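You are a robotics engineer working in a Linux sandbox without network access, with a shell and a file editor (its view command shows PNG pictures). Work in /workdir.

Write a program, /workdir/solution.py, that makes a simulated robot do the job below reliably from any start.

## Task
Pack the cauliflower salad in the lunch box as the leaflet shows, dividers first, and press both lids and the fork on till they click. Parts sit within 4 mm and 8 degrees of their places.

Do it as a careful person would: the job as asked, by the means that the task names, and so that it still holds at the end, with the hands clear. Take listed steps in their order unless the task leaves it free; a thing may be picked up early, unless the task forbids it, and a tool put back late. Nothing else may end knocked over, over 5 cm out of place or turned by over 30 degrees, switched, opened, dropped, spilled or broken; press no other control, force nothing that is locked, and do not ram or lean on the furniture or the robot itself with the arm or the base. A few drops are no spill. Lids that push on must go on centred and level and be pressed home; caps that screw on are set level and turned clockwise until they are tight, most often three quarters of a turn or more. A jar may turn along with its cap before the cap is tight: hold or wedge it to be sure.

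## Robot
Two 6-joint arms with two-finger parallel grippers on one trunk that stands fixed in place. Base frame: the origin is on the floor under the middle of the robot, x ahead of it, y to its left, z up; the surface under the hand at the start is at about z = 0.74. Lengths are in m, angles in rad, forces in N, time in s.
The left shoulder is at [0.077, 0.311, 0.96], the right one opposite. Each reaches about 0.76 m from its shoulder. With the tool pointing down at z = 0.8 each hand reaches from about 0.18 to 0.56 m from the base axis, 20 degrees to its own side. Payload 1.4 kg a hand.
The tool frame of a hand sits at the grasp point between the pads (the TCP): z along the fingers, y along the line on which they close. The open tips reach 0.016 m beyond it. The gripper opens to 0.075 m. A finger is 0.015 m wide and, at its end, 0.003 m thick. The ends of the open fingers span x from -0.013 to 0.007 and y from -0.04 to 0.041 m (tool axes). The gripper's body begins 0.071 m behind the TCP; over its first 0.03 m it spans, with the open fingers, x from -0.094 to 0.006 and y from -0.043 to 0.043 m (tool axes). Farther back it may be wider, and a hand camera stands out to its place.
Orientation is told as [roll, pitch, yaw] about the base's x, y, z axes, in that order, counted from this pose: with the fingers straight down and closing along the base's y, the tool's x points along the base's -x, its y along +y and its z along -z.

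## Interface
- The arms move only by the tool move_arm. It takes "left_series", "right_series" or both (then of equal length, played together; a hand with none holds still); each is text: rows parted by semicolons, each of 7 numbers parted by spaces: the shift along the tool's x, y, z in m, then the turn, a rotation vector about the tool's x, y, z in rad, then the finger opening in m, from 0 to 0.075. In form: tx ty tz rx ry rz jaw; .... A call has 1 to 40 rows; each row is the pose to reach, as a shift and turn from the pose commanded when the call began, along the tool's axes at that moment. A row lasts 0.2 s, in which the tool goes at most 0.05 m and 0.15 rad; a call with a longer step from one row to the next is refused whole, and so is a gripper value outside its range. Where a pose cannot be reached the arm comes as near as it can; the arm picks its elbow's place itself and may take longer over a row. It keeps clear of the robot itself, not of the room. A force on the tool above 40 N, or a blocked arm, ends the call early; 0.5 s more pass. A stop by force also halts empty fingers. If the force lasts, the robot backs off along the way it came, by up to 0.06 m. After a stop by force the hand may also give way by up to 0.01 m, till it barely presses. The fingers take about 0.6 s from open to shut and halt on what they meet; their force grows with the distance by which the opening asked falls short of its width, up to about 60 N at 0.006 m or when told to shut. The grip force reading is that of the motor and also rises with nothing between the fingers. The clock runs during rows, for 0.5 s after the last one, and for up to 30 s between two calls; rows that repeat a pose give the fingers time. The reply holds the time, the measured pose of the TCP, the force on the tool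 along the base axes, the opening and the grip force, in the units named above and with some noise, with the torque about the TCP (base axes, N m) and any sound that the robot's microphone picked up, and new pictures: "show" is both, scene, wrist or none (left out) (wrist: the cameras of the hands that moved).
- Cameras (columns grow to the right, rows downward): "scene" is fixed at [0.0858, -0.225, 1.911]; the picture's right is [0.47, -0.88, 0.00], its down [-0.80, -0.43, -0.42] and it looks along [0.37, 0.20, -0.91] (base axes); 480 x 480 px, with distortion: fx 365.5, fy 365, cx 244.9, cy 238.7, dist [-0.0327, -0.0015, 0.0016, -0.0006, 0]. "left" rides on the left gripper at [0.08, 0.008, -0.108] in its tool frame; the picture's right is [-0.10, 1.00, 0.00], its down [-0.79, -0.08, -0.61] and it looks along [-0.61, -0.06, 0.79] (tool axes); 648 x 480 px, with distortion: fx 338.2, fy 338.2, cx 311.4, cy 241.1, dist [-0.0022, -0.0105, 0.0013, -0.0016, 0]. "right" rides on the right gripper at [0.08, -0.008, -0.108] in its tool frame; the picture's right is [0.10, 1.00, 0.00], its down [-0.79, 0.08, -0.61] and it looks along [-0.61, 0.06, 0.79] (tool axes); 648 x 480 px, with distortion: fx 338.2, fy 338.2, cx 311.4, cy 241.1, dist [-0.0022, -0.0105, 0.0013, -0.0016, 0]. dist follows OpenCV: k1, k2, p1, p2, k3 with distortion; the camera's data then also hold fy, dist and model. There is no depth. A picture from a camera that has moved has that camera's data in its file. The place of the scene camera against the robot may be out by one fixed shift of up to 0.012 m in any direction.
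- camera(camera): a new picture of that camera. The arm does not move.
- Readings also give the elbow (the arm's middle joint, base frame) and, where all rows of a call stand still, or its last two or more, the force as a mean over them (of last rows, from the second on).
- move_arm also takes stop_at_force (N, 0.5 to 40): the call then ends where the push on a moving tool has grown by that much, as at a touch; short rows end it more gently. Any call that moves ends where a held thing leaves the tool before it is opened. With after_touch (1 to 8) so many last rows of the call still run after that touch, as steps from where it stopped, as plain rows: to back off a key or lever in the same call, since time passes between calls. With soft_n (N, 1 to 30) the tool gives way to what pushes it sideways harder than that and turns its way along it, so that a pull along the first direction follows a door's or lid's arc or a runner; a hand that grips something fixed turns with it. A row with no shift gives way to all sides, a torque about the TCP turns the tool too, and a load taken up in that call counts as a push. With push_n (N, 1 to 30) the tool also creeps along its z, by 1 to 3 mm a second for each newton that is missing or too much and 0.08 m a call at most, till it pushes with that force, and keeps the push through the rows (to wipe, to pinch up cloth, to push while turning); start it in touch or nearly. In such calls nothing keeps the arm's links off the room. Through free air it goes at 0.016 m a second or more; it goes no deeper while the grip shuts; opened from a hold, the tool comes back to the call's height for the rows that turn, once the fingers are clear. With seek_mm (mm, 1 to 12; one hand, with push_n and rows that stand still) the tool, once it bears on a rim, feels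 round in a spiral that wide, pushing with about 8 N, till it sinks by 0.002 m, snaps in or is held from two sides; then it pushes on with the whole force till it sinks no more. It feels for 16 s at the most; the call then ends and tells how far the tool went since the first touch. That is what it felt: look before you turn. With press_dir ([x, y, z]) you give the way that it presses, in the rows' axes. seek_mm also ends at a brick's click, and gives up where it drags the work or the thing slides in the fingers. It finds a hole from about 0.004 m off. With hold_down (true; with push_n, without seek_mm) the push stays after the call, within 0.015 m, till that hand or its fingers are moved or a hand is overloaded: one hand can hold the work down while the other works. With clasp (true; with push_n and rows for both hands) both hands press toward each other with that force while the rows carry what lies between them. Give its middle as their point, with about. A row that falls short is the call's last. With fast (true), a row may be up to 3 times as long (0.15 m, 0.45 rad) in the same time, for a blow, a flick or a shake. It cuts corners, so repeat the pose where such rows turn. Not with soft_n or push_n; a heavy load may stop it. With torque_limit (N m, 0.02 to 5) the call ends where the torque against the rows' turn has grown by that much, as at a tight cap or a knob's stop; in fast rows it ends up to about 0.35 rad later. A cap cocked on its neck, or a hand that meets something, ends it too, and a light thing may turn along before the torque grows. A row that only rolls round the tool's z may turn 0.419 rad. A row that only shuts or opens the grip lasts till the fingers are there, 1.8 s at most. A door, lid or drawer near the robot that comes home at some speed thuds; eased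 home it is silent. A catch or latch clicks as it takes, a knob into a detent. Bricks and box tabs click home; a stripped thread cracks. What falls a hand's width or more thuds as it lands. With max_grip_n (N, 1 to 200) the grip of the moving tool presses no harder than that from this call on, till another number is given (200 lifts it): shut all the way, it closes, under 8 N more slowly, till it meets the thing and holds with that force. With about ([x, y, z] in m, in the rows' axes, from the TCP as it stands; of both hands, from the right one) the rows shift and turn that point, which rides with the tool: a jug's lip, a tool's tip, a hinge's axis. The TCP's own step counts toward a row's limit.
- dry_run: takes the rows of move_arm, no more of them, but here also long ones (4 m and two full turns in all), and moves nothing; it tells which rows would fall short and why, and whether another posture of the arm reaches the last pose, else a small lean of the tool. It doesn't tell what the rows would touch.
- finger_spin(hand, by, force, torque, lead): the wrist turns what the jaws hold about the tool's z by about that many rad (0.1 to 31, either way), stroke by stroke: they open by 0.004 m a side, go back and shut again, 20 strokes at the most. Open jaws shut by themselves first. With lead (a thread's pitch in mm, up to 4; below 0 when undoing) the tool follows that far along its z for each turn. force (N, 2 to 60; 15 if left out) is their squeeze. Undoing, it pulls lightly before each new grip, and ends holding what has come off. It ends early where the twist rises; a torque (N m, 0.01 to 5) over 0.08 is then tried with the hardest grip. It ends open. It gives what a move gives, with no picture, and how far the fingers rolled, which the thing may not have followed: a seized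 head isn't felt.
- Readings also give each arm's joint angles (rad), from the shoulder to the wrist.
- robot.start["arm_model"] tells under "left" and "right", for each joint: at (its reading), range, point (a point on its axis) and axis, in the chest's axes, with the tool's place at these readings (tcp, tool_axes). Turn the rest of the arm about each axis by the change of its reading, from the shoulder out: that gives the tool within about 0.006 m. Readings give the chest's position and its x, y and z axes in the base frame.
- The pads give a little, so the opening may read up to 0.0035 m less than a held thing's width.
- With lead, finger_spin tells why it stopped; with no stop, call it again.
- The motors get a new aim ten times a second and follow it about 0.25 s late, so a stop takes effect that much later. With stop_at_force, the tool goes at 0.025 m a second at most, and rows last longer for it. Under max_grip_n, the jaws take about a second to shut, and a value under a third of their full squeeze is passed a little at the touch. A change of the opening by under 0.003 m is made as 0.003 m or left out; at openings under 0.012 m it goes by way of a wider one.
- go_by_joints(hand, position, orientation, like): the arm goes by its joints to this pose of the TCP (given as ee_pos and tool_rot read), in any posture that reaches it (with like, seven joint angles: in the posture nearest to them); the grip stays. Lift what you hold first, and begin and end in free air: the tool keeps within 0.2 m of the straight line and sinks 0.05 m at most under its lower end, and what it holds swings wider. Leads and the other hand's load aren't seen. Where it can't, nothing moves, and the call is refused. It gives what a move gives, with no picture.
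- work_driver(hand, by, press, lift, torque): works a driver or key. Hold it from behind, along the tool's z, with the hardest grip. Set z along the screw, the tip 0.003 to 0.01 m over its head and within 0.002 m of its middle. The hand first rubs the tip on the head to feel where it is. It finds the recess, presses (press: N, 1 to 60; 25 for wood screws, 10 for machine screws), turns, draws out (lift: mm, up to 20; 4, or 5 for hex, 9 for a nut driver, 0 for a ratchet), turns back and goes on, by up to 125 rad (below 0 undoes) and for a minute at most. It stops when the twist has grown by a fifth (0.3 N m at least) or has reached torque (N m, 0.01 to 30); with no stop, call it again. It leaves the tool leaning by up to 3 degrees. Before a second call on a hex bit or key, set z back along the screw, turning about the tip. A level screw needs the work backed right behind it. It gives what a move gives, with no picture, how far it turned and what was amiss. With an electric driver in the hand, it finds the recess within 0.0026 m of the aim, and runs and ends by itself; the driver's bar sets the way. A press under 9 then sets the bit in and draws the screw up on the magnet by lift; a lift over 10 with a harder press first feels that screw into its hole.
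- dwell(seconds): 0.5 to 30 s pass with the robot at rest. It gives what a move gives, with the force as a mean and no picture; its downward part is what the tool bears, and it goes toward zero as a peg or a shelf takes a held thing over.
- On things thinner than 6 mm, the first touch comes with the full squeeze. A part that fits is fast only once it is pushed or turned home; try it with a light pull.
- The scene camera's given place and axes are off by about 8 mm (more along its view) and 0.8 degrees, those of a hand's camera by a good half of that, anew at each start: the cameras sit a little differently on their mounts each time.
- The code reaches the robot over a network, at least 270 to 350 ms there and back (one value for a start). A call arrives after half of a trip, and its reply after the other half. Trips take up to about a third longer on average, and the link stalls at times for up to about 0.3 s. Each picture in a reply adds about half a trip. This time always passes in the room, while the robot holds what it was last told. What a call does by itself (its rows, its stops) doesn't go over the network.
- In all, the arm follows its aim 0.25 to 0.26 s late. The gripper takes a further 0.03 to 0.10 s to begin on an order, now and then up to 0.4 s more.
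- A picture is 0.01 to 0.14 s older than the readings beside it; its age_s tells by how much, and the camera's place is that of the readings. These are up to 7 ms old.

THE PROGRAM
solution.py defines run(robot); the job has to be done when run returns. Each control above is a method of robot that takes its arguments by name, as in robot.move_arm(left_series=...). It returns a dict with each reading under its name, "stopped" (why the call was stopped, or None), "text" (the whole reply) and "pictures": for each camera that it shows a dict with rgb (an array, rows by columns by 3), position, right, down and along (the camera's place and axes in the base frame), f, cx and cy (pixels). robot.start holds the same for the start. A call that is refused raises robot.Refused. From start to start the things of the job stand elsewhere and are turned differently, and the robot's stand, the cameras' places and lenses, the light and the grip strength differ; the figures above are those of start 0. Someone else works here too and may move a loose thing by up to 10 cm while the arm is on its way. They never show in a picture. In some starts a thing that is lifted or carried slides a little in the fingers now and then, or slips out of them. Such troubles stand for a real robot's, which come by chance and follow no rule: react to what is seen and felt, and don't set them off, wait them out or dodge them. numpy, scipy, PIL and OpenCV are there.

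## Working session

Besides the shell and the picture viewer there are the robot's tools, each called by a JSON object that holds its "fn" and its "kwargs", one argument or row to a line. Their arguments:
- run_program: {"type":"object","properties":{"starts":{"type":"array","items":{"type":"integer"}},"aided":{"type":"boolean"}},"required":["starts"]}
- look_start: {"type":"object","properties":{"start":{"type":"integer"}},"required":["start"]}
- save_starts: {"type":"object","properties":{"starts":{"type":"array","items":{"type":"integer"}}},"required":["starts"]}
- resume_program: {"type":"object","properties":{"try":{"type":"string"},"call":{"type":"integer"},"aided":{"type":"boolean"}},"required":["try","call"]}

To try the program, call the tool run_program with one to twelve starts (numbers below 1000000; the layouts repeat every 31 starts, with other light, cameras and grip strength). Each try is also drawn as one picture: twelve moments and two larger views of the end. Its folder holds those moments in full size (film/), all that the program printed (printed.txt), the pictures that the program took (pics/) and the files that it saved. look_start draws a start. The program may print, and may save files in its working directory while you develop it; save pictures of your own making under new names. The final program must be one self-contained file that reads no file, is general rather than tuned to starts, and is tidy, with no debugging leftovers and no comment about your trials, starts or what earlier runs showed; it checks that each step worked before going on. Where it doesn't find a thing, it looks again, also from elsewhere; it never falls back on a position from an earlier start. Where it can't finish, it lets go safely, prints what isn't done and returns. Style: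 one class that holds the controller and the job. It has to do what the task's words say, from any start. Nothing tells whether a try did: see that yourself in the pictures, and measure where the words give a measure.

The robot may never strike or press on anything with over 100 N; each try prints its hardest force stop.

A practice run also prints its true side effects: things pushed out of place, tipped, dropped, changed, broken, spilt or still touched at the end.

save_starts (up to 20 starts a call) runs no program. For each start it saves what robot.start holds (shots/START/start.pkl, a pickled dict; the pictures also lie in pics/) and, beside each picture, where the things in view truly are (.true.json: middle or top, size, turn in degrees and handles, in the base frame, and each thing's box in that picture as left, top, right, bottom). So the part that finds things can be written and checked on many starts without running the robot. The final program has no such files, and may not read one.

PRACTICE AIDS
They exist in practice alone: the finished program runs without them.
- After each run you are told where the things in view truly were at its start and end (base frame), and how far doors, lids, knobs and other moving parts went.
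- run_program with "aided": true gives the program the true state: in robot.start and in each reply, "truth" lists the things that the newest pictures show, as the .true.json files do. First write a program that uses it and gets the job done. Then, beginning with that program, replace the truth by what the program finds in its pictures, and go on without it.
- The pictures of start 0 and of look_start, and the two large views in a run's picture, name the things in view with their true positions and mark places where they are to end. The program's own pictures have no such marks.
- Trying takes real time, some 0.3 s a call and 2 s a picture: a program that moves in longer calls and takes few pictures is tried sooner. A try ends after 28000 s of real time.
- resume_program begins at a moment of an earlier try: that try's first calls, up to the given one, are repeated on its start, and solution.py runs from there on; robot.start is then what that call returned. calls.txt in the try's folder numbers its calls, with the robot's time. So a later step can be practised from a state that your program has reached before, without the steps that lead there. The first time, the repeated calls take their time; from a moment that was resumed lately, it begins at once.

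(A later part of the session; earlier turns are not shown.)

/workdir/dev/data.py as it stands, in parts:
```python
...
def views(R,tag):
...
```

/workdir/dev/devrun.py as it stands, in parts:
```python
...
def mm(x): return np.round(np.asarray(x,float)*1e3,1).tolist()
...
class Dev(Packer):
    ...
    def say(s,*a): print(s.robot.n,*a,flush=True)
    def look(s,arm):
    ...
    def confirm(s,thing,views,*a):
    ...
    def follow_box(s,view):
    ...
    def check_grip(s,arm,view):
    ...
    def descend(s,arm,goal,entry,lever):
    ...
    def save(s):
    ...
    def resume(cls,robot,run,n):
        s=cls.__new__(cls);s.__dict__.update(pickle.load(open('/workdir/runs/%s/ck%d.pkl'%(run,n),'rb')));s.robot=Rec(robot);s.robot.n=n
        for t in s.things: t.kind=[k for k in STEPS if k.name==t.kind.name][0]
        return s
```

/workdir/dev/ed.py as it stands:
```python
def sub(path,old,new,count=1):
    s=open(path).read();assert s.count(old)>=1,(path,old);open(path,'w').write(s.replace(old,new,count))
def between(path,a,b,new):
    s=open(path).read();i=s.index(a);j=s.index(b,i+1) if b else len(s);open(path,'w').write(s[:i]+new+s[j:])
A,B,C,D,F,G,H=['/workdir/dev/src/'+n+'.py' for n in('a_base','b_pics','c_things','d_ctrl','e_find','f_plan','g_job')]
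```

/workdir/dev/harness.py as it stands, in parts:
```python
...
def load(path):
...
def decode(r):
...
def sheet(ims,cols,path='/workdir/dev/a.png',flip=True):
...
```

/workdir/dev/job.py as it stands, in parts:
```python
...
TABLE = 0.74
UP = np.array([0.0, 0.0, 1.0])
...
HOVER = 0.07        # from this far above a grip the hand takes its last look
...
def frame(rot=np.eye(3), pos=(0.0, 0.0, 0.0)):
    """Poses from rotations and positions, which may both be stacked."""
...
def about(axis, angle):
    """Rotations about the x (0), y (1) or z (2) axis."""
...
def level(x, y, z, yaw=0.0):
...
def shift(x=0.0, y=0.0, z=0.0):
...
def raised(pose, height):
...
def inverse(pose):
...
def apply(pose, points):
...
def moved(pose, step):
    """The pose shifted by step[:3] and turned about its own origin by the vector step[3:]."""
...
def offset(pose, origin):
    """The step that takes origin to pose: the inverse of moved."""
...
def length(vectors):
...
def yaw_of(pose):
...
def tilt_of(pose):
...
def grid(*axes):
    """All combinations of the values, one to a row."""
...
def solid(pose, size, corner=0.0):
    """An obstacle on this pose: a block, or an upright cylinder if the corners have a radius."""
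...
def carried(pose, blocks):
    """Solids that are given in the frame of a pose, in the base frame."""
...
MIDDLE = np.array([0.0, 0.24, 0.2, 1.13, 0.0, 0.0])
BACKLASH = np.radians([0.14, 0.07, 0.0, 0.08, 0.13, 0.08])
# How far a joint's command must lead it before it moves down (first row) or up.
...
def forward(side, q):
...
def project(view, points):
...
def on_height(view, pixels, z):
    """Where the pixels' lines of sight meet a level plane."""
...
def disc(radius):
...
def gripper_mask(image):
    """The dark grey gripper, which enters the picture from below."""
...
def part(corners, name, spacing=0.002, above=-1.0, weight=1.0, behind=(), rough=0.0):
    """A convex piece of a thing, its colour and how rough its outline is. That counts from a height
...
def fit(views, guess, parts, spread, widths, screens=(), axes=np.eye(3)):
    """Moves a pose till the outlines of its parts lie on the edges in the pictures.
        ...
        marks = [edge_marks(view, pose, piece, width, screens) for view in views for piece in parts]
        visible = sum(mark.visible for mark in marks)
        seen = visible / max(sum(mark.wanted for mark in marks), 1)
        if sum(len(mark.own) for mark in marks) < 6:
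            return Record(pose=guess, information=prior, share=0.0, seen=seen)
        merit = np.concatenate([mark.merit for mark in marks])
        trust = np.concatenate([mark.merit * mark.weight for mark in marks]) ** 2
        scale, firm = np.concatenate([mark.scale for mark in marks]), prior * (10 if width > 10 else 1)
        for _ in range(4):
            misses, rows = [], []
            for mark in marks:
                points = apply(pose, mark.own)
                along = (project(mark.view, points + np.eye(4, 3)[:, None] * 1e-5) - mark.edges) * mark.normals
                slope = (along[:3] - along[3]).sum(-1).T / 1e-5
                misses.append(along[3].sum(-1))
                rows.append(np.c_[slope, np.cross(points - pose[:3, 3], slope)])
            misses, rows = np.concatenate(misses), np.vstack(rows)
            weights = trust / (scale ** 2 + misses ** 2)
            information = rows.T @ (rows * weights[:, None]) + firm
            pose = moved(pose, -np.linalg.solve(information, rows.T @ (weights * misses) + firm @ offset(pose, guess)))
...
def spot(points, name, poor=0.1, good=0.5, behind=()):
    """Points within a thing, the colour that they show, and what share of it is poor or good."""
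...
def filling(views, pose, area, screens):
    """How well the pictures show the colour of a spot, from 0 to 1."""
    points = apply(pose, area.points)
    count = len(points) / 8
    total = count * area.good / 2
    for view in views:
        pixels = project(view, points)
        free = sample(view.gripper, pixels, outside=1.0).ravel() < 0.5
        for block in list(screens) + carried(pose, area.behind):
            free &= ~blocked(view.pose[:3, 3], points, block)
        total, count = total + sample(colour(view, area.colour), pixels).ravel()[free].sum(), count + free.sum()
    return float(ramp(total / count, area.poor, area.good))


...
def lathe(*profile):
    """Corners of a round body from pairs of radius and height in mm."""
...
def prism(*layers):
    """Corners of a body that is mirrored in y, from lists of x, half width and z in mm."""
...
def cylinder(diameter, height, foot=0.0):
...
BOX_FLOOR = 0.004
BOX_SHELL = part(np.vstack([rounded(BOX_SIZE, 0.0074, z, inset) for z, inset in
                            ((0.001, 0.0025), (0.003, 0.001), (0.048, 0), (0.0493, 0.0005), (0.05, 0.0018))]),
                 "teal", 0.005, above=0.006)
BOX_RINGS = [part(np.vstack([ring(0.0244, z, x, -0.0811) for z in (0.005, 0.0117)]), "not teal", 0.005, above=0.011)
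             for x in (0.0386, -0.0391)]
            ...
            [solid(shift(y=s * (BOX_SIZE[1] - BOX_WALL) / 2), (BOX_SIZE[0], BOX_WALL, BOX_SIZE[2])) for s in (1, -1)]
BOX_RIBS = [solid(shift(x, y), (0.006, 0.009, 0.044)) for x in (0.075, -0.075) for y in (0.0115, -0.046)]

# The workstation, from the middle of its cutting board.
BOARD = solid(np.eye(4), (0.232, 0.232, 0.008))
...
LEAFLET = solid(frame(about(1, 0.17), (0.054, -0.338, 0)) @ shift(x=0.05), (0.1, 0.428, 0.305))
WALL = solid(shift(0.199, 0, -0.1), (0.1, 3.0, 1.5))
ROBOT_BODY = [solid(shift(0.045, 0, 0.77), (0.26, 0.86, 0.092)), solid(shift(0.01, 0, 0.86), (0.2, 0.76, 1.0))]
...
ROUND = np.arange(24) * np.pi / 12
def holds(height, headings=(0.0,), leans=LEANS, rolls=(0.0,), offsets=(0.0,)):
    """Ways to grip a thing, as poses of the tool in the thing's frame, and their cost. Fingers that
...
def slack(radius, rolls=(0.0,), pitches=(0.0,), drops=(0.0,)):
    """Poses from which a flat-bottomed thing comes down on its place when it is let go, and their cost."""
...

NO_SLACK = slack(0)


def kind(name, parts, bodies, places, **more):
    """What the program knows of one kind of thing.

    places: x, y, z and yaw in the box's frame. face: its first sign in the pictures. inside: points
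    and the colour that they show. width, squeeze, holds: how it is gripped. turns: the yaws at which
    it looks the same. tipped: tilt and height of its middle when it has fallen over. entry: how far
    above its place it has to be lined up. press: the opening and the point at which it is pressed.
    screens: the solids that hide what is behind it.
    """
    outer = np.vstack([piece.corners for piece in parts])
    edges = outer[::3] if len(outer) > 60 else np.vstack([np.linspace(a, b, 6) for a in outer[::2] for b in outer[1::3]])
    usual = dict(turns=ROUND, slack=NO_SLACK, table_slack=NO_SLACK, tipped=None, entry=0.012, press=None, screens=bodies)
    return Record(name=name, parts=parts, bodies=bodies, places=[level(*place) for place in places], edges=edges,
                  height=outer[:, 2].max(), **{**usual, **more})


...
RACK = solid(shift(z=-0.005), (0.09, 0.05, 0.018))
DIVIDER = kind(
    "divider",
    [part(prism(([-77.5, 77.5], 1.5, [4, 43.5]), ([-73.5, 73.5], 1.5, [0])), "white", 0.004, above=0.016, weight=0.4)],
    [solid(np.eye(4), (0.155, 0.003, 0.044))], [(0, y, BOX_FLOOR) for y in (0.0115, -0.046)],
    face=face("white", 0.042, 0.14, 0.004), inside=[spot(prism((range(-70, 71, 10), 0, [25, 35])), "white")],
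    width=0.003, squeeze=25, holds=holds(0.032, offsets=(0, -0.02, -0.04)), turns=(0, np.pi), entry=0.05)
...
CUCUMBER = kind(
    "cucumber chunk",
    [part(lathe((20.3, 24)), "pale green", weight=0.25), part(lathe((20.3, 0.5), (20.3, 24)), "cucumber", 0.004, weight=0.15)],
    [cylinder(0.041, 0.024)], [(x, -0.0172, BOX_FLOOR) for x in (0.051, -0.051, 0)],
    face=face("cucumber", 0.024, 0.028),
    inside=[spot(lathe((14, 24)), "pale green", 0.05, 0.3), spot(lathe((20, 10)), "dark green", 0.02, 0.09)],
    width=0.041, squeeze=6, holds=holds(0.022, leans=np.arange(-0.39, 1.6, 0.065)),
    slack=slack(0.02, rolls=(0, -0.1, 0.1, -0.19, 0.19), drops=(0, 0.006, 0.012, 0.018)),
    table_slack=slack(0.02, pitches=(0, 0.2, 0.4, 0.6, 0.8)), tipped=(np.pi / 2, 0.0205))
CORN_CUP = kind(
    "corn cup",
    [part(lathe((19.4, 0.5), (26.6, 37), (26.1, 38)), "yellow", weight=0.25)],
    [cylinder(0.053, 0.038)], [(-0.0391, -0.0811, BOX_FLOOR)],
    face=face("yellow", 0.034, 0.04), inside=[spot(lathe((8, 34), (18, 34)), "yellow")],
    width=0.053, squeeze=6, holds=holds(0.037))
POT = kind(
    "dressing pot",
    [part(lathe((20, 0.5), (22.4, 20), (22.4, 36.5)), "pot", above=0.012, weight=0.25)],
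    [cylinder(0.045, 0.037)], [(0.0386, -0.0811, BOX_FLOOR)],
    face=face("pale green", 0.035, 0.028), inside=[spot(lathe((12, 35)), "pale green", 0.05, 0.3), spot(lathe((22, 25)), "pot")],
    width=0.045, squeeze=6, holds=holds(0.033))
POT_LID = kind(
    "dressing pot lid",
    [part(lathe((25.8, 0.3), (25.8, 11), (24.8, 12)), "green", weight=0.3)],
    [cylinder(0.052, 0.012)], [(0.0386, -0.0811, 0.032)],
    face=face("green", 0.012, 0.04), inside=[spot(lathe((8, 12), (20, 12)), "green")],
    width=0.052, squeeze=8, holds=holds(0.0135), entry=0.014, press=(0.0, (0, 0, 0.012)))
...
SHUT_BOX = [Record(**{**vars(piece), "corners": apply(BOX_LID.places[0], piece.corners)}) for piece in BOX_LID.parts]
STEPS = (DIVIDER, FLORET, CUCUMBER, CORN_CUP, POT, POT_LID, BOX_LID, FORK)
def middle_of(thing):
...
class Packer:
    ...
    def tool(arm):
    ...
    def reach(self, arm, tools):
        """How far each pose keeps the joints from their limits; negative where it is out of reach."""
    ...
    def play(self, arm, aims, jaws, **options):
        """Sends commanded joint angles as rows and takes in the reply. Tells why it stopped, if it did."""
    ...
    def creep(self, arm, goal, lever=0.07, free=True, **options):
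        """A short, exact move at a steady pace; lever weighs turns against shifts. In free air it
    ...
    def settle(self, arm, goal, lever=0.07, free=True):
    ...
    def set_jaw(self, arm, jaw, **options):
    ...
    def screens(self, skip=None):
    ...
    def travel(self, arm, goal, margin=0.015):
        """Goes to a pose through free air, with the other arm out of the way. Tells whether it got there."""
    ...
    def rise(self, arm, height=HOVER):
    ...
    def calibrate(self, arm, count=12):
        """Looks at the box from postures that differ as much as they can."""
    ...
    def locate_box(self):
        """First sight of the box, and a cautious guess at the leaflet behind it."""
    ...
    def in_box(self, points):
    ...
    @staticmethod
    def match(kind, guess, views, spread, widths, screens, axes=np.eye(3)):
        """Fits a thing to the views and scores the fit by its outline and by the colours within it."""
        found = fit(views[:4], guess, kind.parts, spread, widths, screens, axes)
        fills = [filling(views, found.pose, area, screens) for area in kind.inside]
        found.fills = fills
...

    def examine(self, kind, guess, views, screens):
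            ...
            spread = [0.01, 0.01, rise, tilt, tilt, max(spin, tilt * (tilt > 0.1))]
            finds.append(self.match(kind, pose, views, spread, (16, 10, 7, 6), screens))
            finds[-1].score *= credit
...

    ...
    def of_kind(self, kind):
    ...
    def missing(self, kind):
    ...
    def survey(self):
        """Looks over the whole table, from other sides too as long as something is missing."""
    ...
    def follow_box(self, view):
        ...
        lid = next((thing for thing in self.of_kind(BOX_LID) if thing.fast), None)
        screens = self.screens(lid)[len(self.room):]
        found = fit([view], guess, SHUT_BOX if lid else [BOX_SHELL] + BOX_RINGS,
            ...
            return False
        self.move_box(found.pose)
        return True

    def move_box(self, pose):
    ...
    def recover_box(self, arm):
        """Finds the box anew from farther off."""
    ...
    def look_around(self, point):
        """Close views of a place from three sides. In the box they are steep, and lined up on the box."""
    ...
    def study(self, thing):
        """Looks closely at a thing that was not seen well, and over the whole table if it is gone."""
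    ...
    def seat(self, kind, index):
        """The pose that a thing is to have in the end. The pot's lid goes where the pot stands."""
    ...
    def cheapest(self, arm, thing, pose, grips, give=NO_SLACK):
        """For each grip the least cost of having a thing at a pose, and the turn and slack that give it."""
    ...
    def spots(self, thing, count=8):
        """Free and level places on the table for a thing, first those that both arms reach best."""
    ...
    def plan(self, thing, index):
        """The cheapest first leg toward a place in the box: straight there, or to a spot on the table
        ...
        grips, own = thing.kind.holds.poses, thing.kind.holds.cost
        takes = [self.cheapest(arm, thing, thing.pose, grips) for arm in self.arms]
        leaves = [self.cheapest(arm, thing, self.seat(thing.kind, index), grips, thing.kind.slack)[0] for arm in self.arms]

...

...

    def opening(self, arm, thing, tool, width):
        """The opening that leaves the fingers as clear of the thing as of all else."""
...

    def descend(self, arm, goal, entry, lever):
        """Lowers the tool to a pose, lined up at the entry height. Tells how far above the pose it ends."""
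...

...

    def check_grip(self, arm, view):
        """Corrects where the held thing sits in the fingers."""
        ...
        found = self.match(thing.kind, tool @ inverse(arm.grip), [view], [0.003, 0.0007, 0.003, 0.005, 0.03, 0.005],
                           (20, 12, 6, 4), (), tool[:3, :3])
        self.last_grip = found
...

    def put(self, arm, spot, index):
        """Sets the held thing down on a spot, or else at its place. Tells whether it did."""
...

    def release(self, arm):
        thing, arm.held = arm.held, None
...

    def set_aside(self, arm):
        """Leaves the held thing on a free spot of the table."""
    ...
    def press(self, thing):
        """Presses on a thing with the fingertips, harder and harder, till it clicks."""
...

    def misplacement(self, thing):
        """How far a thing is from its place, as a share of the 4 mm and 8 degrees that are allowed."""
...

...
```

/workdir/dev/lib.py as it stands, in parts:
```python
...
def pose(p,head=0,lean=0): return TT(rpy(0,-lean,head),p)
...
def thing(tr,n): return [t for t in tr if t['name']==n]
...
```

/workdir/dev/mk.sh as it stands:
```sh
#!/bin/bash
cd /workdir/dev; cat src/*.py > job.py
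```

```bash
cd /workdir && cat > dev/s48.py <<'EOF'
from devrun import *
out,mount=pickle.load(open('runs/018_start40/play.pkl','rb'))
L=load('runs/018_start40')
def view(n,q):
    pic=decode(L[n][2])['pictures']['left']
    return Record(pose=forward('left',q)@mount,g=cv2.cvtColor(pic['rgb'],cv2.COLOR_RGB2GRAY),rgb=pic['rgb'],focal=np.array([pic['f'],pic.get('fy',pic['f'])]),centre=np.array([pic['cx'],pic['cy']]),dist=np.array(pic['dist']))
ref=view(out[2][4],out[2][2]);q0=out[2][2]
mask=(1-cv2.dilate(gripper_mask(ref.rgb.astype(np.float32)),disc(25))).astype(np.uint8)
pts=cv2.goodFeaturesToTrack(cv2.GaussianBlur(ref.g,(0,0),1),300,.02,8,mask=mask)
P=on_height(ref,pts[:,0],TABLE+.02)
sheet([ref.rgb],1)
for tag,aim,motor,q,n in out:
    v=view(n,motor);guess=project(v,P).astype(np.float32)[:,None].copy()
    new,st,err=cv2.calcOpticalFlowPyrLK(ref.g,v.g,pts,guess.copy(),winSize=(21,21),maxLevel=2,flags=cv2.OPTFLOW_USE_INITIAL_FLOW)
    ok=st.ravel()==1
    def res(x):
        v.pose=forward('left',motor+x)@mount
        return np.r_[(project(v,P)-new[:,0])[ok].ravel(),x/0.003*1.5]
    r=least_squares(res,np.zeros(6),loss='cauchy',f_scale=.4,x_scale=.001)
    j=tag[1] if tag[0]=='j' else 0
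    print(tag,'aim%7.1f motor%7.1f lead%6.1f'%((aim-q0)[j]*1e3,(motor-q0)[j]*1e3,(aim-motor)[j]*1e3),'true-motor',mm(r.x),'model',mm((q-motor)[j]),'med%.2f'%np.median(np.abs(r.fun)))
EOF
OMP_NUM_THREADS=1 python dev/s48.py
```

```text
('j', 0, 6) aim   15.5 motor    4.7 lead  10.9 true-motor [-5.1, -0.6, -0.5, -0.3, 1.2, 0.4] model -2.4 med0.15
('j', 0, 3) aim    6.5 motor    4.3 lead   2.3 true-motor [-4.2, -0.8, 0.1, -0.2, 1.1, 0.7] model -2.0 med0.20
('j', 0, 0) aim   -2.5 motor    0.0 lead  -2.5 true-motor [-0.0, 0.0, -0.0, -0.0, -0.0, 0.0] model 2.2 med0.00
('j', 0, -1) aim   -5.5 motor   -0.6 lead  -4.8 true-motor [0.5, -0.1, -0.2, 0.2, 0.0, 0.6] model 2.4 med0.07
('j', 0, -2) aim   -8.5 motor   -2.0 lead  -6.5 true-motor [1.7, 0.3, -0.3, 0.3, -0.1, 0.2] model 2.4 med0.08
('j', 0, -3) aim  -11.5 motor   -2.4 lead  -9.0 true-motor [2.0, 0.2, 0.1, 0.2, -0.5, 0.9] model 2.4 med0.31
('j', 0, -4) aim  -14.5 motor   -5.6 lead  -8.9 true-motor [1.3, -0.6, -0.3, 0.1, 1.1, 0.1] model 2.4 med0.30
('j', 0, -5) aim  -17.5 motor  -10.2 lead  -7.3 true-motor [-0.1, -1.0, -0.1, -0.2, 3.5, -1.4] model 2.4 med0.26
('j', 0, -6) aim  -20.5 motor  -14.5 lead  -5.9 true-motor [-0.2, -1.8, -0.0, -0.2, 3.7, -0.9] model 2.4 med0.32
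('j', 0, -3) aim  -11.5 motor  -12.8 lead   1.3 true-motor [-2.0, -1.4, -0.0, -0.4, 3.3, -1.6] model 0.7 med0.30
('j', 0, 0) aim   -2.5 motor   -7.6 lead   5.2 true-motor [-7.2, -1.6, -0.1, -1.6, 3.4, -1.5] model -2.4 med0.43
('j', 0, 1) aim    0.5 motor   -6.0 lead   6.5 true-motor [-7.2, -1.3, -0.1, -0.7, 3.5, -3.3] model -2.4 med0.25
('j', 0, 2) aim    3.5 motor   -4.3 lead   7.9 true-motor [-6.4, -1.3, -0.4, -0.4, 1.4, -0.4] model -2.4 med0.33
('j', 0, 3) aim    6.5 motor    0.0 lead   6.5 true-motor [-6.1, -0.2, -0.3, -1.1, 0.6, -1.5] model -2.4 med0.14
('j', 0, 4) aim    9.5 motor    3.0 lead   6.5 true-motor [-6.0, 1.5, -2.6, 0.1, 0.0, -0.6] model -2.4 med0.27
('j', 0, 5) aim   12.5 motor    4.6 lead   7.9 true-motor [-5.0, 0.4, -1.0, 0.0, -0.2, -0.5] model -2.4 med0.21
('j', 0, 6) aim   15.5 motor    8.4 lead   7.2 true-motor [-4.6, -0.3, -0.2, -0.3, -0.1, -0.4] model -2.4 med0.19
('j', 0, 0) aim   -2.5 motor    2.5 lead  -5.0 true-motor [1.2, 0.1, -0.5, -1.2, 0.3, -0.8] model 2.4 med0.15
('j', 4, 6) aim   29.1 motor    7.0 lead  22.1 true-motor [-0.7, -1.1, -0.1, -1.0, -0.1, -1.7] model -2.3 med0.40
('j', 4, 3) aim   14.1 motor    7.1 lead   7.0 true-motor [0.5, -1.2, 0.0, -1.2, 0.2, -0.6] model -2.3 med0.36
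('j', 4, 0) aim   -0.9 motor    4.0 lead  -4.9 true-motor [-1.6, -1.2, -0.2, -0.5, 3.2, -1.1] model 0.8 med0.29
('j', 4, -1) aim   -5.9 motor    3.9 lead  -9.8 true-motor [-0.3, -0.1, -1.5, -0.4, 2.8, -0.3] model 1.0 med0.15
('j', 4, -2) aim  -10.9 motor    3.5 lead -14.3 true-motor [-0.2, -1.4, 0.5, 0.1, 3.7, -0.3] model 1.4 med0.24
('j', 4, -3) aim  -15.9 motor    2.9 lead -18.8 true-motor [0.2, -1.5, 0.3, 0.2, 4.2, -0.3] model 2.0 med0.22
('j', 4, -4) aim  -20.9 motor   -4.2 lead -16.7 true-motor [-1.1, -0.4, -0.1, -0.1, 3.5, -0.0] model 2.3 med0.14
('j', 4, -5) aim  -25.9 motor   -4.2 lead -21.7 true-motor [-1.0, -0.7, 0.3, 0.0, 3.4, -0.2] model 2.3 med0.19
('j', 4, -6) aim  -30.9 motor  -12.2 lead -18.7 true-motor [-0.0, 0.6, -0.2, 0.7, 3.1, -0.1] model 2.3 med0.24
('j', 4, -3) aim  -15.9 motor   -9.8 lead  -6.1 true-motor [-0.9, 0.9, -0.5, 0.3, 0.5, 1.0] model -0.1 med0.25
('j', 4, 0) aim   -0.9 motor   -7.9 lead   7.0 true-motor [-0.7, 1.0, -1.2, 0.7, -1.1, -0.1] model -1.9 med0.19
('j', 4, 1) aim    4.1 motor   -7.5 lead  11.6 true-motor [-1.7, 1.0, -0.8, 0.0, -1.6, 0.2] model -2.3 med0.25
('j', 4, 2) aim    9.1 motor   -5.8 lead  14.9 true-motor [-1.1, 1.2, -1.4, 0.1, -2.7, 1.2] model -2.3 med0.13
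('j', 4, 3) aim   14.1 motor   -5.8 lead  19.9 true-motor [-1.3, 1.2, -0.6, 0.1, -3.2, 0.7] model -2.3 med0.28
('j', 4, 4) aim   19.1 motor    0.6 lead  18.5 true-motor [-1.1, -0.1, 0.2, -0.2, -2.4, -1.0] model -2.3 med0.23
('j', 4, 5) aim   24.1 motor    1.4 lead  22.8 true-motor [-1.5, -0.0, 0.2, -0.2, -3.1, -0.6] model -2.3 med0.26
('j', 4, 6) aim   29.1 motor   14.2 lead  14.9 true-motor [0.6, 0.2, 0.1, -0.2, -2.4, -0.1] model -2.3 med0.34
('j', 4, 0) aim   -0.9 motor    9.4 lead -10.3 true-motor [-0.2, -0.3, -0.3, -0.6, 2.4, -1.3] model 2.3 med0.44
('j', 1, 6) aim   44.7 motor   15.6 lead  29.1 true-motor [-2.7, 13.5, -26.5, 15.8, -1.3, 3.7] model -1.2 med0.25
('j', 1, 3) aim   22.2 motor   14.3 lead   7.9 true-motor [-2.5, 14.7, -26.2, 14.2, -1.9, 4.0] model 0.0 med0.39
('j', 1, 0) aim   -0.3 motor   12.7 lead -13.0 true-motor [0.4, 16.4, -25.3, 14.0, -2.3, 4.8] model 1.2 med0.36
('j', 1, -1) aim   -7.8 motor   11.9 lead -19.7 true-motor [-0.5, 15.8, -23.7, 13.0, -2.4, 4.1] model 1.2 med0.45
('j', 1, -2) aim  -15.3 motor   11.8 lead -27.1 true-motor [0.9, 15.5, -23.1, 12.5, -2.1, 5.0] model 1.2 med0.48
('j', 1, -3) aim  -22.8 motor    9.7 lead -32.5 true-motor [1.0, 11.2, -12.9, 6.8, -1.3, 2.9] model 1.2 med0.28
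('j', 1, -4) aim  -30.3 motor    8.6 lead -38.8 true-motor [1.6, 9.3, -9.5, 3.3, -2.4, 3.2] model 1.2 med0.32
('j', 1, -5) aim  -37.8 motor   -5.5 lead -32.3 true-motor [0.1, -0.1, 4.2, -1.8, -0.1, -0.7] model 1.2 med0.41
('j', 1, -6) aim  -45.3 motor  -12.9 lead -32.3 true-motor [-2.5, -3.4, 9.5, -6.2, 0.5, -0.0] model 1.2 med0.18
('j', 1, -3) aim  -22.8 motor  -12.6 lead -10.2 true-motor [-1.7, -12.6, 22.2, -13.7, 2.8, -3.6] model 0.9 med0.48
('j', 1, 0) aim   -0.3 motor  -11.9 lead  11.6 true-motor [-2.1, -5.0, 7.0, -4.3, 1.9, -0.5] model 0.2 med0.26
('j', 1, 1) aim    7.2 motor  -11.3 lead  18.5 true-motor [-2.4, -7.7, 10.7, -6.5, 1.7, -1.4] model -0.4 med0.28
('j', 1, 2) aim   14.7 motor   -7.0 lead  21.7 true-motor [-2.0, -2.0, -0.2, -0.3, 0.3, -0.2] model -1.2 med0.31
('j', 1, 3) aim   22.2 motor   -6.0 lead  28.2 true-motor [-2.4, -1.6, 0.1, 0.4, 0.2, -0.3] model -1.2 med0.25
('j', 1, 4) aim   29.7 motor   -4.9 lead  34.6 true-motor [-1.6, -2.3, 0.2, 1.4, 0.2, 0.1] model -1.2 med0.35
('j', 1, 5) aim   37.2 motor   12.2 lead  25.0 true-motor [-0.4, 9.7, -18.9, 11.2, -1.5, 3.7] model -1.2 med0.44
('j', 1, 6) aim   44.7 motor   12.9 lead  31.8 true-motor [-0.2, 9.8, -19.6, 12.2, -1.6, 4.0] model -1.2 med0.40
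('j', 1, 0) aim   -0.3 motor   10.7 lead -11.0 true-motor [-0.5, 18.5, -26.4, 16.0, -1.5, 4.8] model 1.0 med0.36
('j', 3, 6) aim   37.1 motor   10.6 lead  26.5 true-motor [-0.2, 7.7, -10.4, 0.1, -2.7, 5.7] model -1.4 med0.54
('j', 3, 3) aim   19.1 motor    7.7 lead  11.4 true-motor [-1.8, 6.3, -7.3, 0.2, -0.5, 2.8] model 1.4 med0.62
('j', 3, 0) aim    1.1 motor    5.9 lead  -4.8 true-motor [-3.1, 5.3, -6.0, 0.3, 0.2, 2.0] model 1.4 med0.43
('j', 3, -1) aim   -4.9 motor    5.1 lead -10.0 true-motor [-2.8, 3.3, -3.6, 0.2, -0.6, 1.8] model 1.4 med0.42
('j', 3, -2) aim  -10.9 motor    4.3 lead -15.3 true-motor [-0.4, 16.2, -26.8, 16.1, -3.3, 6.0] model 1.4 med0.50
('j', 3, -3) aim  -16.9 motor    3.7 lead -20.7 true-motor [-0.3, 12.2, -19.4, 11.1, -3.5, 6.6] model 1.4 med0.63
('j', 3, -4) aim  -22.9 motor    0.8 lead -23.7 true-motor [-0.4, 16.4, -26.7, 16.3, -3.4, 6.4] model 1.4 med0.55
('j', 3, -5) aim  -28.9 motor   -2.6 lead -26.3 true-motor [-1.9, 7.2, -10.1, 0.1, -1.5, 2.1] model 1.4 med0.57
('j', 3, -6) aim  -34.9 motor   -8.1 lead -26.8 true-motor [-2.7, 2.7, -3.7, 0.1, -0.3, 0.5] model 1.4 med0.45
('j', 3, -3) aim  -16.9 motor   -8.6 lead  -8.3 true-motor [-1.3, 1.7, -0.6, -2.6, -0.7, 1.5] model 1.4 med0.64
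('j', 3, 0) aim    1.1 motor   -6.0 lead   7.1 true-motor [-1.4, 4.8, -5.7, 0.2, -0.6, 2.1] model -1.2 med0.45
('j', 3, 1) aim    7.1 motor   -4.8 lead  11.9 true-motor [1.1, 7.7, -11.0, 0.4, -4.2, 5.5] model -1.4 med0.77
('j', 3, 2) aim   13.1 motor   -5.0 lead  18.0 true-motor [-1.2, 5.8, -7.5, 0.3, -0.2, 2.6] model -1.2 med0.50
('j', 3, 3) aim   19.1 motor    2.5 lead  16.5 true-motor [1.1, 7.7, -10.0, 0.5, -4.4, 6.1] model -1.4 med0.62
('j', 3, 4) aim   25.1 motor    2.1 lead  23.0 true-motor [-2.0, 2.5, -0.6, -4.4, -0.5, 1.6] model -1.0 med0.50
('j', 3, 5) aim   31.1 motor   11.2 lead  19.8 true-motor [-0.2, 7.7, -10.2, 0.5, -3.2, 5.7] model -1.4 med0.46
('j', 3, 6) aim   37.1 motor   12.8 lead  24.3 true-motor [0.2, 7.7, -9.3, 0.2, -3.2, 5.1] model -1.4 med0.51
('j', 3, 0) aim    1.1 motor    7.7 lead  -6.6 true-motor [-2.5, 11.3, -16.7, 9.6, -0.4, 4.2] model 1.4 med0.38
('t', 1, 1) aim  -10.0 motor   -1.9 lead  -8.0 true-motor [1.0, -4.6, 3.4, -4.7, 3.6, -0.2] model 2.4 med0.17
('t', -1, 1) aim    8.0 motor    0.1 lead   8.0 true-motor [-5.0, -1.1, -3.7, -0.7, -1.1, 0.5] model -2.4 med0.20
('t', 1, 0) aim  -11.5 motor   -3.8 lead  -7.7 true-motor [1.6, 1.4, -4.0, 0.3, 2.1, 2.7] model 2.4 med0.50
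('t', -1, 0) aim    6.5 motor   -1.4 lead   8.0 true-motor [-3.0, 12.9, -19.1, 12.1, -5.5, 3.9] model -2.4 med0.32
```

```bash
cd /workdir/dev && cat > e_.py <<'EOF'
from ed import *
sub(A,"BACKLASH = np.radians([0.14,","BACKLASH = np.radians([0.155,")
# box fittings
sub(C,'''BOX_RIBS = [solid(shift(x, y), (0.006, 0.009, 0.044)) for x in (0.075, -0.075) for y in (0.0115, -0.046)]
''','''SLOTS = (0.0115, -0.046)
BOX_RIBS = [solid(shift(x, y), (0.006, 0.009, 0.044)) for x in (0.075, -0.075) for y in SLOTS]
FILLED_SLOTS = [[part(prism(([-76, 76], 1.5, [4.3, 47.8])) + (0, y, 0), "white", 0.005)] +
                [part(prism(([72.3 * end, 78 * end], 1.4, [4, 44])) + (0, y + side, 0), "teal", 0.004)
                 for end, side in grid((1, -1), (0.0031, -0.0031))] for y in SLOTS]
''')
sub(C,"[(0, y, BOX_FLOOR) for y in (0.0115, -0.046)]","[(0, y, BOX_FLOOR) for y in SLOTS]")
sub(C,'''NO_SLACK = slack(0)
''','''def sway(height, rolls):
    """Poses into which slanted fingers tip a thing as they shut on it, and their cost."""
    return Record(poses=shift(z=height) @ frame(about(0, np.array(rolls))) @ shift(z=-height), cost=4 * np.abs(rolls))


NO_SLACK = slack(0)
''')
sub(C,"usual = dict(turns=ROUND, slack=NO_SLACK, table_slack=NO_SLACK, tipped=None, entry=0.012, press=None, screens=bodies)",
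"usual = dict(turns=ROUND, slack=NO_SLACK, table_slack=NO_SLACK, sway=NO_SLACK, tipped=None, entry=0.012, press=None,\n                 screens=bodies)")
sub(C,'''spot(lathe((20, 10)), "dark green", 0.02, 0.09)],''','''spot(lathe((20, 8), (20, 16)), "dark green", 0.05, 0.3, behind=[cylinder(0.036, 0.024)])],''')
sub(C,'''inside=[spot(lathe((14, 24)), "pale green", 0.05, 0.3), spot(lathe((20, 8)''','''inside=[spot(lathe((14, 24)), "pale green", 0.05, 0.3),
            spot(lathe((20, 8)''')
sub(C,"table_slack=slack(0.02, pitches=(0, 0.2, 0.4, 0.6, 0.8)), tipped=(np.pi / 2, 0.0205))","table_slack=slack(0.02, pitches=(0, 0.2, 0.4, 0.6, 0.8)), sway=sway(0.022, (0, -0.1, 0.1, -0.19, 0.19)),\n    tipped=(np.pi / 2, 0.0205))")
sub(B,"total = count * area.good / 2","total = count * (0.25 * area.poor + 0.75 * area.good)")
# finding
sub(F,'''    def match(kind, guess, views, spread, widths, screens, axes=np.eye(3)):
        """Fits a thing to the views and scores the fit by its outline and by the colours within it."""
        found = fit(views[:4], guess, kind.parts, spread, widths, screens, axes)
        fills = [filling(views, found.pose, area, screens) for area in kind.inside]''','''    def match(kind, guess, views, spread, widths, screens, spots=1, axes=np.eye(3)):
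        """Fits a thing to the views and scores the fit by its outline and by the colours of so many spots."""
        found = fit(views[:4], guess, kind.parts, spread, widths, screens, axes)
        fills = [filling(views, found.pose, area, screens) for area in kind.inside[:spots]]''')
sub(F,"(16, 10, 7, 6), screens))","(16, 10, 7, 6), screens, len(kind.inside)))")
sub(G,"(20, 12, 6, 4), (), tool[:3, :3])","(20, 12, 6, 4), (), axes=tool[:3, :3])")
between(F,"        screens = self.screens(lid)[len(self.room):]","        self.move_box(found.pose)",'''        slots = [piece for thing in self.of_kind(DIVIDER) if thing.fast for piece in FILLED_SLOTS[thing.place]]
        found = fit([view], guess, SHUT_BOX if lid else [BOX_SHELL] + BOX_RINGS + slots,
                    [0.003, 0.003, 0.001, 0.003, 0.003, 0.01], (14, 8, 4, 3), self.screens(lid)[len(self.room):])
        self.last_box = found
        if found.share < 0.5 or found.seen < 0.1:
            return False
''')
# planning
sub(G,"        takes = [self.cheapest(arm, thing, thing.pose, grips) for arm in self.arms]",
"        give = thing.kind.sway if self.in_box(middle_of(thing)) else NO_SLACK\n        takes = [self.cheapest(arm, thing, thing.pose, grips, give) for arm in self.arms]")
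between(G,"    def descend(self","    def check_grip(self",'''    def descend(self, arm, aim, entry, lever):
        """Lowers the tool to the pose that aim gives, and tells how far above it the tool ends. At the
        entry height it is lined up by new views, which aim is given."""
        goal = aim(None)
        for height in (0.058, 0.035):
            if height > entry + 0.005:
                self.creep(arm, raised(goal, height), lever)
        self.settle(arm, raised(goal, entry), lever)
        for _ in range(3):
            goal = aim(self.look(arm))
            if length((self.tool(arm) - goal)[:2, 3]) < 0.0012 or not self.settle(arm, raised(goal, entry), lever):
                break
        for height in np.linspace(entry, 0, int(entry / 0.018) + 2)[1:]:
            if self.tool(arm)[2, 3] < goal[2, 3] + height + 0.025:
                self.creep(arm, raised(goal, height), lever, free=False)
        if self.tool(arm)[2, 3] < goal[2, 3] + 0.003 and self.in_box(goal[:3, 3]):
            self.settle(arm, goal, lever, free=False)
        return self.tool(arm)[2, 3] - goal[2, 3]

    def pick(self, thing, leg):
        """Takes a thing up as planned. Tells whether it is in the hand."""
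        arm, kind = leg.arm, thing.kind

        def aim(view):
            if view:
                if self.in_box(middle_of(thing)):
                    self.follow_box(view)
                thing.sure = self.confirm(thing, [view])
            return thing.pose @ leg.turn @ leg.hold

        planned = aim(None)
        if not self.travel(arm, raised(planned, HOVER)):
            return False
        goal = aim(self.look(arm))
        if not thing.sure or length(offset(goal, planned)[:3]) > 0.012 or self.reach(arm, goal) < -0.015:
            return False
        jaw = self.opening(arm, thing, goal, kind.width)
        self.set_jaw(arm, jaw)
        down = self.descend(arm, aim, 0.024, 0.04) < 0.005
        if down:
            self.set_jaw(arm, 0, max_grip_n=kind.squeeze)
        if not down or abs(arm.width - kind.width) > 0.006:
            self.set_jaw(arm, jaw)
            self.rise(arm)
            thing.sure = False
            return False
        # The fingers centre the thing between them and turn it square to them.
        meant, thing.pose = inverse(leg.hold), thing.pose @ leg.turn
        arm.held, arm.grip = thing, inverse(moved(meant, offset(inverse(self.tool(arm)) @ thing.pose, meant) * (1, 0, 1, 0, 1, 0)))
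        if kind is DIVIDER and not self.in_box(middle_of(thing)):
            self.room = self.room + carried(thing.pose, [RACK])
        self.rise(arm)
        return arm.held is not None

''')
sub(D,'''        for _ in range(4):
            if not self.creep(arm, goal, lever, free):
                break
''','''        """Creeps till the tool is as near to the pose as it gets. Tells whether it moved at all."""
        steps = 0
        while steps < 4 and self.creep(arm, goal, lever, free):
            steps += 1
        return steps > 0
''')
EOF
python e_.py && grep -n "descend" src/*.py devrun.py
```

```text
src/f_plan.py:79:    def descend(self, arm, aim, entry, lever):
src/f_plan.py:117:        down = self.descend(arm, aim, 0.024, 0.04) < 0.005
src/f_plan.py:167:            self.last_short = self.descend(arm, raised(goal, 0.0015 * loose), kind.entry, lever)
src/f_plan.py:214:        self.descend(arm, raised(level(*thing.pose[:3, 3], yaw_of(thing.pose)) @ holds[best], -0.002), 0.01, 0.03)
devrun.py:39:    def descend(s,arm,goal,entry,lever):
devrun.py:40:        r=super().descend(arm,goal,entry,lever);d=offset(s.tool(arm),goal)
```

```bash
cd /workdir/dev && cat > e_.py <<'EOF'
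from ed import *
between(G,"    def descend(self","    def check_grip(self",'''    def line_up(self, arm, goal, entry, lever):
        """Sinks to the entry height over a pose of the tool."""
        for height in (0.058, 0.035):
            if height > entry + 0.005:
                self.creep(arm, raised(goal, height), lever)
        self.settle(arm, raised(goal, entry), lever)

    def lower(self, arm, goal, entry, lever):
        """Sinks on from the entry height. Tells how far above the pose the tool ends."""
        for height in np.linspace(entry, 0, int(entry / 0.018) + 2)[1:]:
            self.creep(arm, raised(goal, height), lever, free=False)
            if self.tool(arm)[2, 3] > goal[2, 3] + height + 0.007:
                break
        return self.tool(arm)[2, 3] - goal[2, 3]

    def pick(self, thing, leg):
        """Takes a thing up as planned. Tells whether it is in the hand."""
        arm, kind = leg.arm, thing.kind
        planned = thing.pose @ leg.turn @ leg.hold
        if not self.travel(arm, raised(planned, HOVER)):
            return False
        view = self.look(arm)
        if self.in_box(middle_of(thing)):
            self.follow_box(view)
        thing.sure = self.confirm(thing, [view])
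        goal = thing.pose @ leg.turn @ leg.hold
        if not thing.sure or length(offset(goal, planned)[:3]) > 0.012 or self.reach(arm, goal) < -0.015:
            return False
        jaw = self.opening(arm, thing, goal, kind.width)
        self.set_jaw(arm, jaw)
        self.line_up(arm, goal, 0.02, 0.04)
        down = self.lower(arm, goal, 0.02, 0.04) < 0.005
        if down:
            self.set_jaw(arm, 0, max_grip_n=kind.squeeze)
        if not down or abs(arm.width - kind.width) > 0.006:
            self.set_jaw(arm, jaw)
            self.rise(arm)
            thing.sure = False
            return False
        # The fingers centre the thing between them and turn it square to them.
        meant, thing.pose = inverse(leg.hold), thing.pose @ leg.turn
        arm.held, arm.grip = thing, inverse(moved(meant, offset(inverse(self.tool(arm)) @ thing.pose, meant) * (1, 0, 1, 0, 1, 0)))
        if kind is DIVIDER and not self.in_box(middle_of(thing)):
            self.room = self.room + carried(thing.pose, [RACK])
        self.rise(arm)
        return arm.held is not None

''')
between(G,"    def put(self","    def release(self",'''    def sight_seat(self, arm, view, index):
        """The place of the held thing as this view shows it, or None."""
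        if not self.follow_box(view):
            return None
        if arm.held.kind is POT_LID:
            self.confirm(self.of_kind(POT)[0], [view], 0.02)
        return self.seat(arm.held.kind, index)

    def put(self, arm, spot, index):
        """Sets the held thing down on a spot, or else at its place. Tells whether it did."""
        thing, kind = arm.held, arm.held.kind
        for _ in range(4):
            target = self.seat(kind, index) if spot is None else spot
            cost, (variant,) = self.cheapest(arm, thing, target, arm.grip[None], kind.slack if spot is None else kind.table_slack)
            planned = target @ variant @ arm.grip
            if not np.isfinite(cost[0]) or not self.travel(arm, raised(planned, HOVER)) or not arm.held:
                return False
            view = self.look(arm)
            self.check_grip(arm, view)
            if spot is None:
                target = self.sight_seat(arm, view, index)
            if target is None:
                self.recover_box(arm)
            elif length(offset(target @ variant @ arm.grip, planned) * (1, 1, 1, 0.1, 0.1, 0.1)) < 0.012:
                return self.set_down(arm, target, variant, index if spot is None else None)
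            if not arm.held:
                break
        return False

    def set_down(self, arm, target, variant, index):
        """Lowers the held thing and lets it go. Over a place in the box it is first lined up by sight."""
        thing, kind, hold = arm.held, arm.held.kind, variant @ arm.grip
        lever = length(apply(inverse(arm.grip), kind.edges)).max()
        self.line_up(arm, target @ hold, kind.entry, lever)
        for _ in range(3):
            seen = self.sight_seat(arm, self.look(arm), index) if arm.held and index is not None else None
            if seen is None:
                break
            target = seen
            miss = apply(self.tool(arm) @ inverse(arm.grip), kind.edges) - apply(target @ variant, kind.edges)
            if length(miss[:, :2]).mean() < 0.001 or not self.settle(arm, raised(target @ hold, kind.entry), lever):
                break
        loose = index is not None and kind.slack is not NO_SLACK
        goal = raised(target @ hold, 0.0015 * loose)
        self.last_goal = goal
        if not arm.held or self.lower(arm, goal, kind.entry, lever) > 0.006:
            self.rise(arm, goal[2, 3] + HOVER - self.tool(arm)[2, 3])
            return False
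        if loose:
            self.settle(arm, goal, lever, free=False)
        if not arm.held:
            return False
        self.release(arm)
        thing.pose = target @ level(0, 0, 0, yaw_of(variant))
        return True

''')
sub(G,'''        self.descend(arm, raised(level(*thing.pose[:3, 3], yaw_of(thing.pose)) @ holds[best], -0.002), 0.01, 0.03)
''','''        goal = raised(level(*thing.pose[:3, 3], yaw_of(thing.pose)) @ holds[best], -0.002)
        self.line_up(arm, goal, 0.012, 0.03)
        self.lower(arm, goal, 0.012, 0.03)
''')
between(H,"    def misplacement(self",None,'''    def misplacement(self, thing, index):
        """How far a thing is from a place, as a share of the 4 mm and 8 degrees that are allowed."""
        kind = thing.kind
        gap = inverse(self.seat(kind, index)) @ thing.pose
        turn = 0 if len(kind.turns) > 2 else np.abs((yaw_of(gap) - np.array(kind.turns) + np.pi) % (2 * np.pi) - np.pi).min()
        return max(length(apply(gap, UP[None] * kind.height / 2)[0, :2]) / 0.004, np.hypot(tilt_of(gap), turn) / np.radians(8))

    def next_move(self, kind):
        """The thing to be packed next and the number of its place: first one that lies amiss in the box."""
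        own = self.of_kind(kind)
        free = [i for i in range(len(kind.places)) if i not in [thing.place for thing in own]]
        loose = [thing for thing in own if thing.place is None]
        for thing in loose:
            if self.in_box(middle_of(thing)):
                return thing, min(free, key=lambda i: length(self.seat(kind, i)[:3, 3] - middle_of(thing)))
        return min(loose, key=lambda thing: thing.tries + length(middle_of(thing) - self.box[:3, 3])), free[0]

    def advance(self, thing, index):
        """Carries a thing one leg toward its place, and checks how it has come to rest."""
        leg, self.heard = self.plan(thing, index), ""
        if leg is None or not self.pick(thing, leg):
            thing.tries += 1
            if thing.sure and self.misplacement(thing, index) < self.allowance(thing):
                thing.place = index
            return
        arm = leg.arm
        if not (self.put(arm, leg.spot, index) or arm.held and self.put(arm, leg.spot, index)):
            thing.tries += 1
            if arm.held:
                self.set_aside(arm)
        elif leg.spot is not None:
            thing.sure = self.confirm(thing, [self.look(arm)])
        elif thing.kind.press:
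            if "click" not in self.heard:
                self.press(thing)
            thing.fast = thing.sure = "click" in self.heard
            thing.place = index if thing.fast else None
        else:
            view, thing.place = self.look(arm), index
            if not (self.follow_box(view) and self.confirm(thing, [view]) and self.misplacement(thing, index) < 0.6):
                self.inspect([thing])
            if thing.kind is DIVIDER and thing.place is not None:
                thing.pose, thing.fast = self.seat(DIVIDER, index), True

    @staticmethod
    def allowance(thing):
        """The misplacement that passes. It leaves room for errors of measurement, less after each try."""
        return min(0.72 + 0.08 * thing.tries, 1.05)

    def inspect(self, things):
        """Measures packed things from three sides; those that are amiss count as loose again."""
        views = self.look_around(np.mean([middle_of(thing) for thing in things], 0))
        for thing in things:
            thing.sure = self.confirm(thing, views, 0.03)
            if not thing.sure or self.misplacement(thing, thing.place) > self.allowance(thing):
                thing.place, thing.tries = None, thing.tries + 1
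        return all(thing.place is not None for thing in things)

    def pack(self, kind):
        for _ in range(6 * len(kind.places) + 8):
            own = self.of_kind(kind)
            doubtful = [thing for thing in self.things if not thing.sure and (thing.kind is kind or self.in_box(middle_of(thing)))]
            if self.missing(kind):
                self.survey()
            elif doubtful:
                self.study(doubtful[0])
            elif any(thing.place is None for thing in own):
                self.advance(*self.next_move(kind))
            elif kind.slack is NO_SLACK or self.inspect(own):
                return
        raise RuntimeError(f"a {kind.name} is not in its place")

    def prepare(self):
        self.locate_box()
        for arm in (self.right, self.left):
            self.calibrate(arm)
        self.sightings = []
        self.survey()
''')
sub('devrun.py','''    def descend(s,arm,goal,entry,lever):
        r=super().descend(arm,goal,entry,lever)''','''    def lower(s,arm,goal,entry,lever):
        r=super().lower(arm,goal,entry,lever)''')
sub('devrun.py',"        for t in s.things: t.kind=[k for k in STEPS if k.name==t.kind.name][0]\n        return s","""        for t in s.things: t.kind=[k for k in STEPS if k.name==t.kind.name][0]
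        if run.startswith('013'):
            s.room=ROBOT_BODY+carried(s.board,[BOARD,LEAFLET,WALL])+s.room[5:]
            for t in s.of_kind(DIVIDER): t.pose,t.fast=s.seat(DIVIDER,t.place),True
        return s""")
EOF
python e_.py && ./mk.sh && cd .. && cat > solution.py <<'EOF'
import sys; sys.path.insert(0,'/workdir/dev')
from devrun import *
def run(robot):
    p=Dev.resume(robot,'013_start40',407);t=time.time()
    for k in (CUCUMBER,CORN_CUP,POT):
        p.pack(k);p.save();p.say('DONE',k.name,int(time.time()-t))
EOF
python -c "import solution"; python -m pyflakes dev/job.py 2>&1 | head
```

```text
python3.13: No module named pyflakes
```

{"fn": "resume_program", "kwargs": {
  "try": "013_start40",
  "call": 407,
  "aided": true
}}

```text
start 40: the program ran to its end; ended at 1478 s after 188 calls; force stops 0; side effects: none; picture: runs/019_start40/film.png
truly, at the start (base frame, m): lunch box middle [0.444, -0.075, 0.765], turned -92.0 degrees; divider middle [0.322, -0.309, 0.767], turned -87.0 degrees; divider middle [0.366, -0.307, 0.767], turned -87.0 degrees; raw floret middle [0.282, 0.125, 0.757], turned 12.0 degrees; raw floret middle [0.495, 0.426, 0.757], turned -126.0 degrees; raw floret middle [0.601, 0.427, 0.757], turned 18.0 degrees; raw floret middle [0.453, 0.175, 0.765], turned 165.0 degrees; raw floret middle [0.3, 0.354, 0.757], turned 115.0 degrees; raw floret middle [0.573, 0.268, 0.765], turned -30.0 degrees; cucumber chunk middle [0.539, 0.179, 0.76], turned -47.0 degrees; cucumber chunk middle [0.607, 0.177, 0.76], turned -102.0 degrees; cucumber chunk middle [0.491, 0.097, 0.752], turned 21.0 degrees; sweet corn cup middle [0.294, -0.032, 0.759], turned -121.0 degrees; dressing pot middle [0.353, 0.096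, 0.758], turned -63.0 degrees; dressing pot lid middle [0.31, 0.217, 0.746], turned 87.0 degrees; lunch box lid middle [0.498, -0.461, 0.754], turned -89.0 degrees
truly, at the end (base frame, m): lunch box middle [0.444, -0.075, 0.765], turned -93.0 degrees; divider middle [0.442, -0.122, 0.766], turned 177.0 degrees; divider middle [0.444, -0.065, 0.766], turned 177.0 degrees; raw floret middle [0.502, 0.011, 0.761], turned -125.0 degrees; raw floret middle [0.396, -0.035, 0.761], turned -161.0 degrees; raw floret middle [0.447, -0.033, 0.761], turned -75.0 degrees; raw floret middle [0.45, 0.013, 0.761], turned 41.0 degrees; raw floret middle [0.395, 0.018, 0.761], turned -38.0 degrees; raw floret middle [0.496, -0.039, 0.761], turned -18.0 degrees; cucumber chunk middle [0.392, -0.091, 0.756], turned -95.0 degrees; cucumber chunk middle [0.442, -0.094, 0.756], turned -44.0 degrees; cucumber chunk middle [0.493, -0.095, 0.756], turned -131.0 degrees; sweet corn cup middle [0.401, -0.154, 0.763], turned -34.0 degrees; dressing pot middle [0.478, -0.159, 0.762], turned 30.0 degrees; dressing pot lid middle [0.31, 0.217, 0.746], turned 87.0 degrees; lunch box lid middle [0.498, -0.461, 0.754], turned -89.0 degrees
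onfirm cucumber 3 sc0.84 seen0.85 d [0.6, -0.3, -0.7] est[-0.9, 0.1, -0.1] t0 TRUE[-1.2, -0.6, -0.0] t0
527 DONE cucumber chunk 189
527 PICK corn cup [ 0.294 -0.033] right cost0.4 direct
529   confirm corn cup 1 sc1.00 seen1.00 d [-0.4, 0.4, 0.5] e[-0.3, -0.4, 0.9] t0/0
538   down [-1.6, -2.2, -1.4] [-0.9, -0.6, 0.2] att [0.0, -0.0, -0.0] F [0.0, 1.0, 3.0]
542   grip sc0.81 seen1.00 w 52.2 d [0.6, 0.3, 0.5] [0.0, 1.1, -0.0] e[0.9, -1.1, 0.7] t0/1
542   box sh0.81 seen0.31 d [-1.1, 1.0, 1.1] -0.0 z 0.7 e [-0.4, -2.4]
549   box sh0.53 seen0.12 d [-0.2, 0.2, -1.2] 0.3 z -0.5 e [-0.6, -2.1]
553   box sh0.63 seen0.26 d [0.2, 0.2, 0.9] -0.3 z 0.3 e [-0.5, -2.0]
554   down [0.7, 0.3, 0.7] [-0.7, -0.4, -0.3] att [87.0, 2.0, 0.0] F [-1.0, -1.0, 2.0]
554   let go est[0.9, 0.0, 0.6] t0 F [-1.0, -1.0, 2.0]
557   box sh0.71 seen0.30 d [-0.2, 1.0, -1.1] 0.3 z -0.8 e [-0.7, -1.0]
557   confirm corn cup 1 sc0.38 seen0.97 d [0.0, -3.0, 0.2] est[0.2, -3.0, 0.2] t0 TRUE[-0.8, 0.5, 0.0] t0
557 INSPECT 1
559   box sh0.74 seen0.42 d [1.3, -1.0, -0.2] -0.2 z -1.0 e [0.6, -2.0]
561   box sh0.77 seen0.29 d [-1.8, 0.7, 1.2] -0.0 z 0.2 e [-1.2, -1.3]
563   box sh0.64 seen0.33 d [2.1, -2.2, -0.4] -0.3 z -0.1 e [0.9, -3.6]
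563   confirm corn cup 3 sc0.53 seen0.99 d [-0.4, 2.9, 0.9] est[-0.3, 0.2, 1.1] t0 TRUE[-0.0, 0.1, 0.0] t0
563 DONE corn cup 240
563 PICK dressing pot [0.353 0.095] right cost0.0 direct
565   confirm dressing 1 sc0.98 seen1.00 d [-0.5, 1.0, 0.6] e[-0.4, 0.3, 0.1] t0/0
574   down [-1.9, -2.5, -3.5] [-1.3, -0.7, 0.0] att [0.0, 15.0, -0.0] F [0.0, 0.0, 2.0]
578   grip sc0.36 seen0.45 w 44.0 d [0.3, 0.1, 0.4] [0.0, -0.1, -0.0] e[1.1, 0.4, -0.6] t0/1
578   box sh0.93 seen0.18 d [0.3, 2.1, 0.0] -0.2 z -0.1 e [1.2, -1.5]
585   box sh0.72 seen0.14 d [-1.2, 0.1, -0.5] -0.1 z -0.6 e [-0.1, -1.4]
586   down [0.7, -0.1, -0.0] [0.3, 0.6, -0.1] att [87.0, 15.0, -0.0] F [-2.0, -0.0, 2.0]
586   let go est[0.5, 0.0, -0.0] t0 F [-2.0, -0.0, 2.0]
589   box sh0.80 seen0.31 d [0.7, 0.5, 0.5] 0.4 z -0.1 e [0.7, -0.9]
589   confirm dressing 1 sc0.47 seen0.96 d [-0.3, -2.7, -0.5] est[-0.2, -2.7, -0.5] t0 TRUE[-0.7, -1.2, -0.3] t0
589 INSPECT 1
591   box sh0.57 seen0.31 d [-0.3, -0.8, -0.0] 0.2 z -0.2 e [0.4, -1.8]
593   box sh0.70 seen0.40 d [-1.0, 0.2, -0.4] -0.1 z -0.6 e [-0.7, -1.6]
595   box sh0.76 seen0.41 d [-0.0, -0.5, 0.7] -0.1 z 0.2 e [-0.7, -2.1]
595   confirm dressing 3 sc0.82 seen1.00 d [0.4, 2.1, 0.5] est[0.0, -0.6, -0.0] t0 TRUE[-0.7, -1.2, -0.3] t0
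595 DONE dressing pot 288
```

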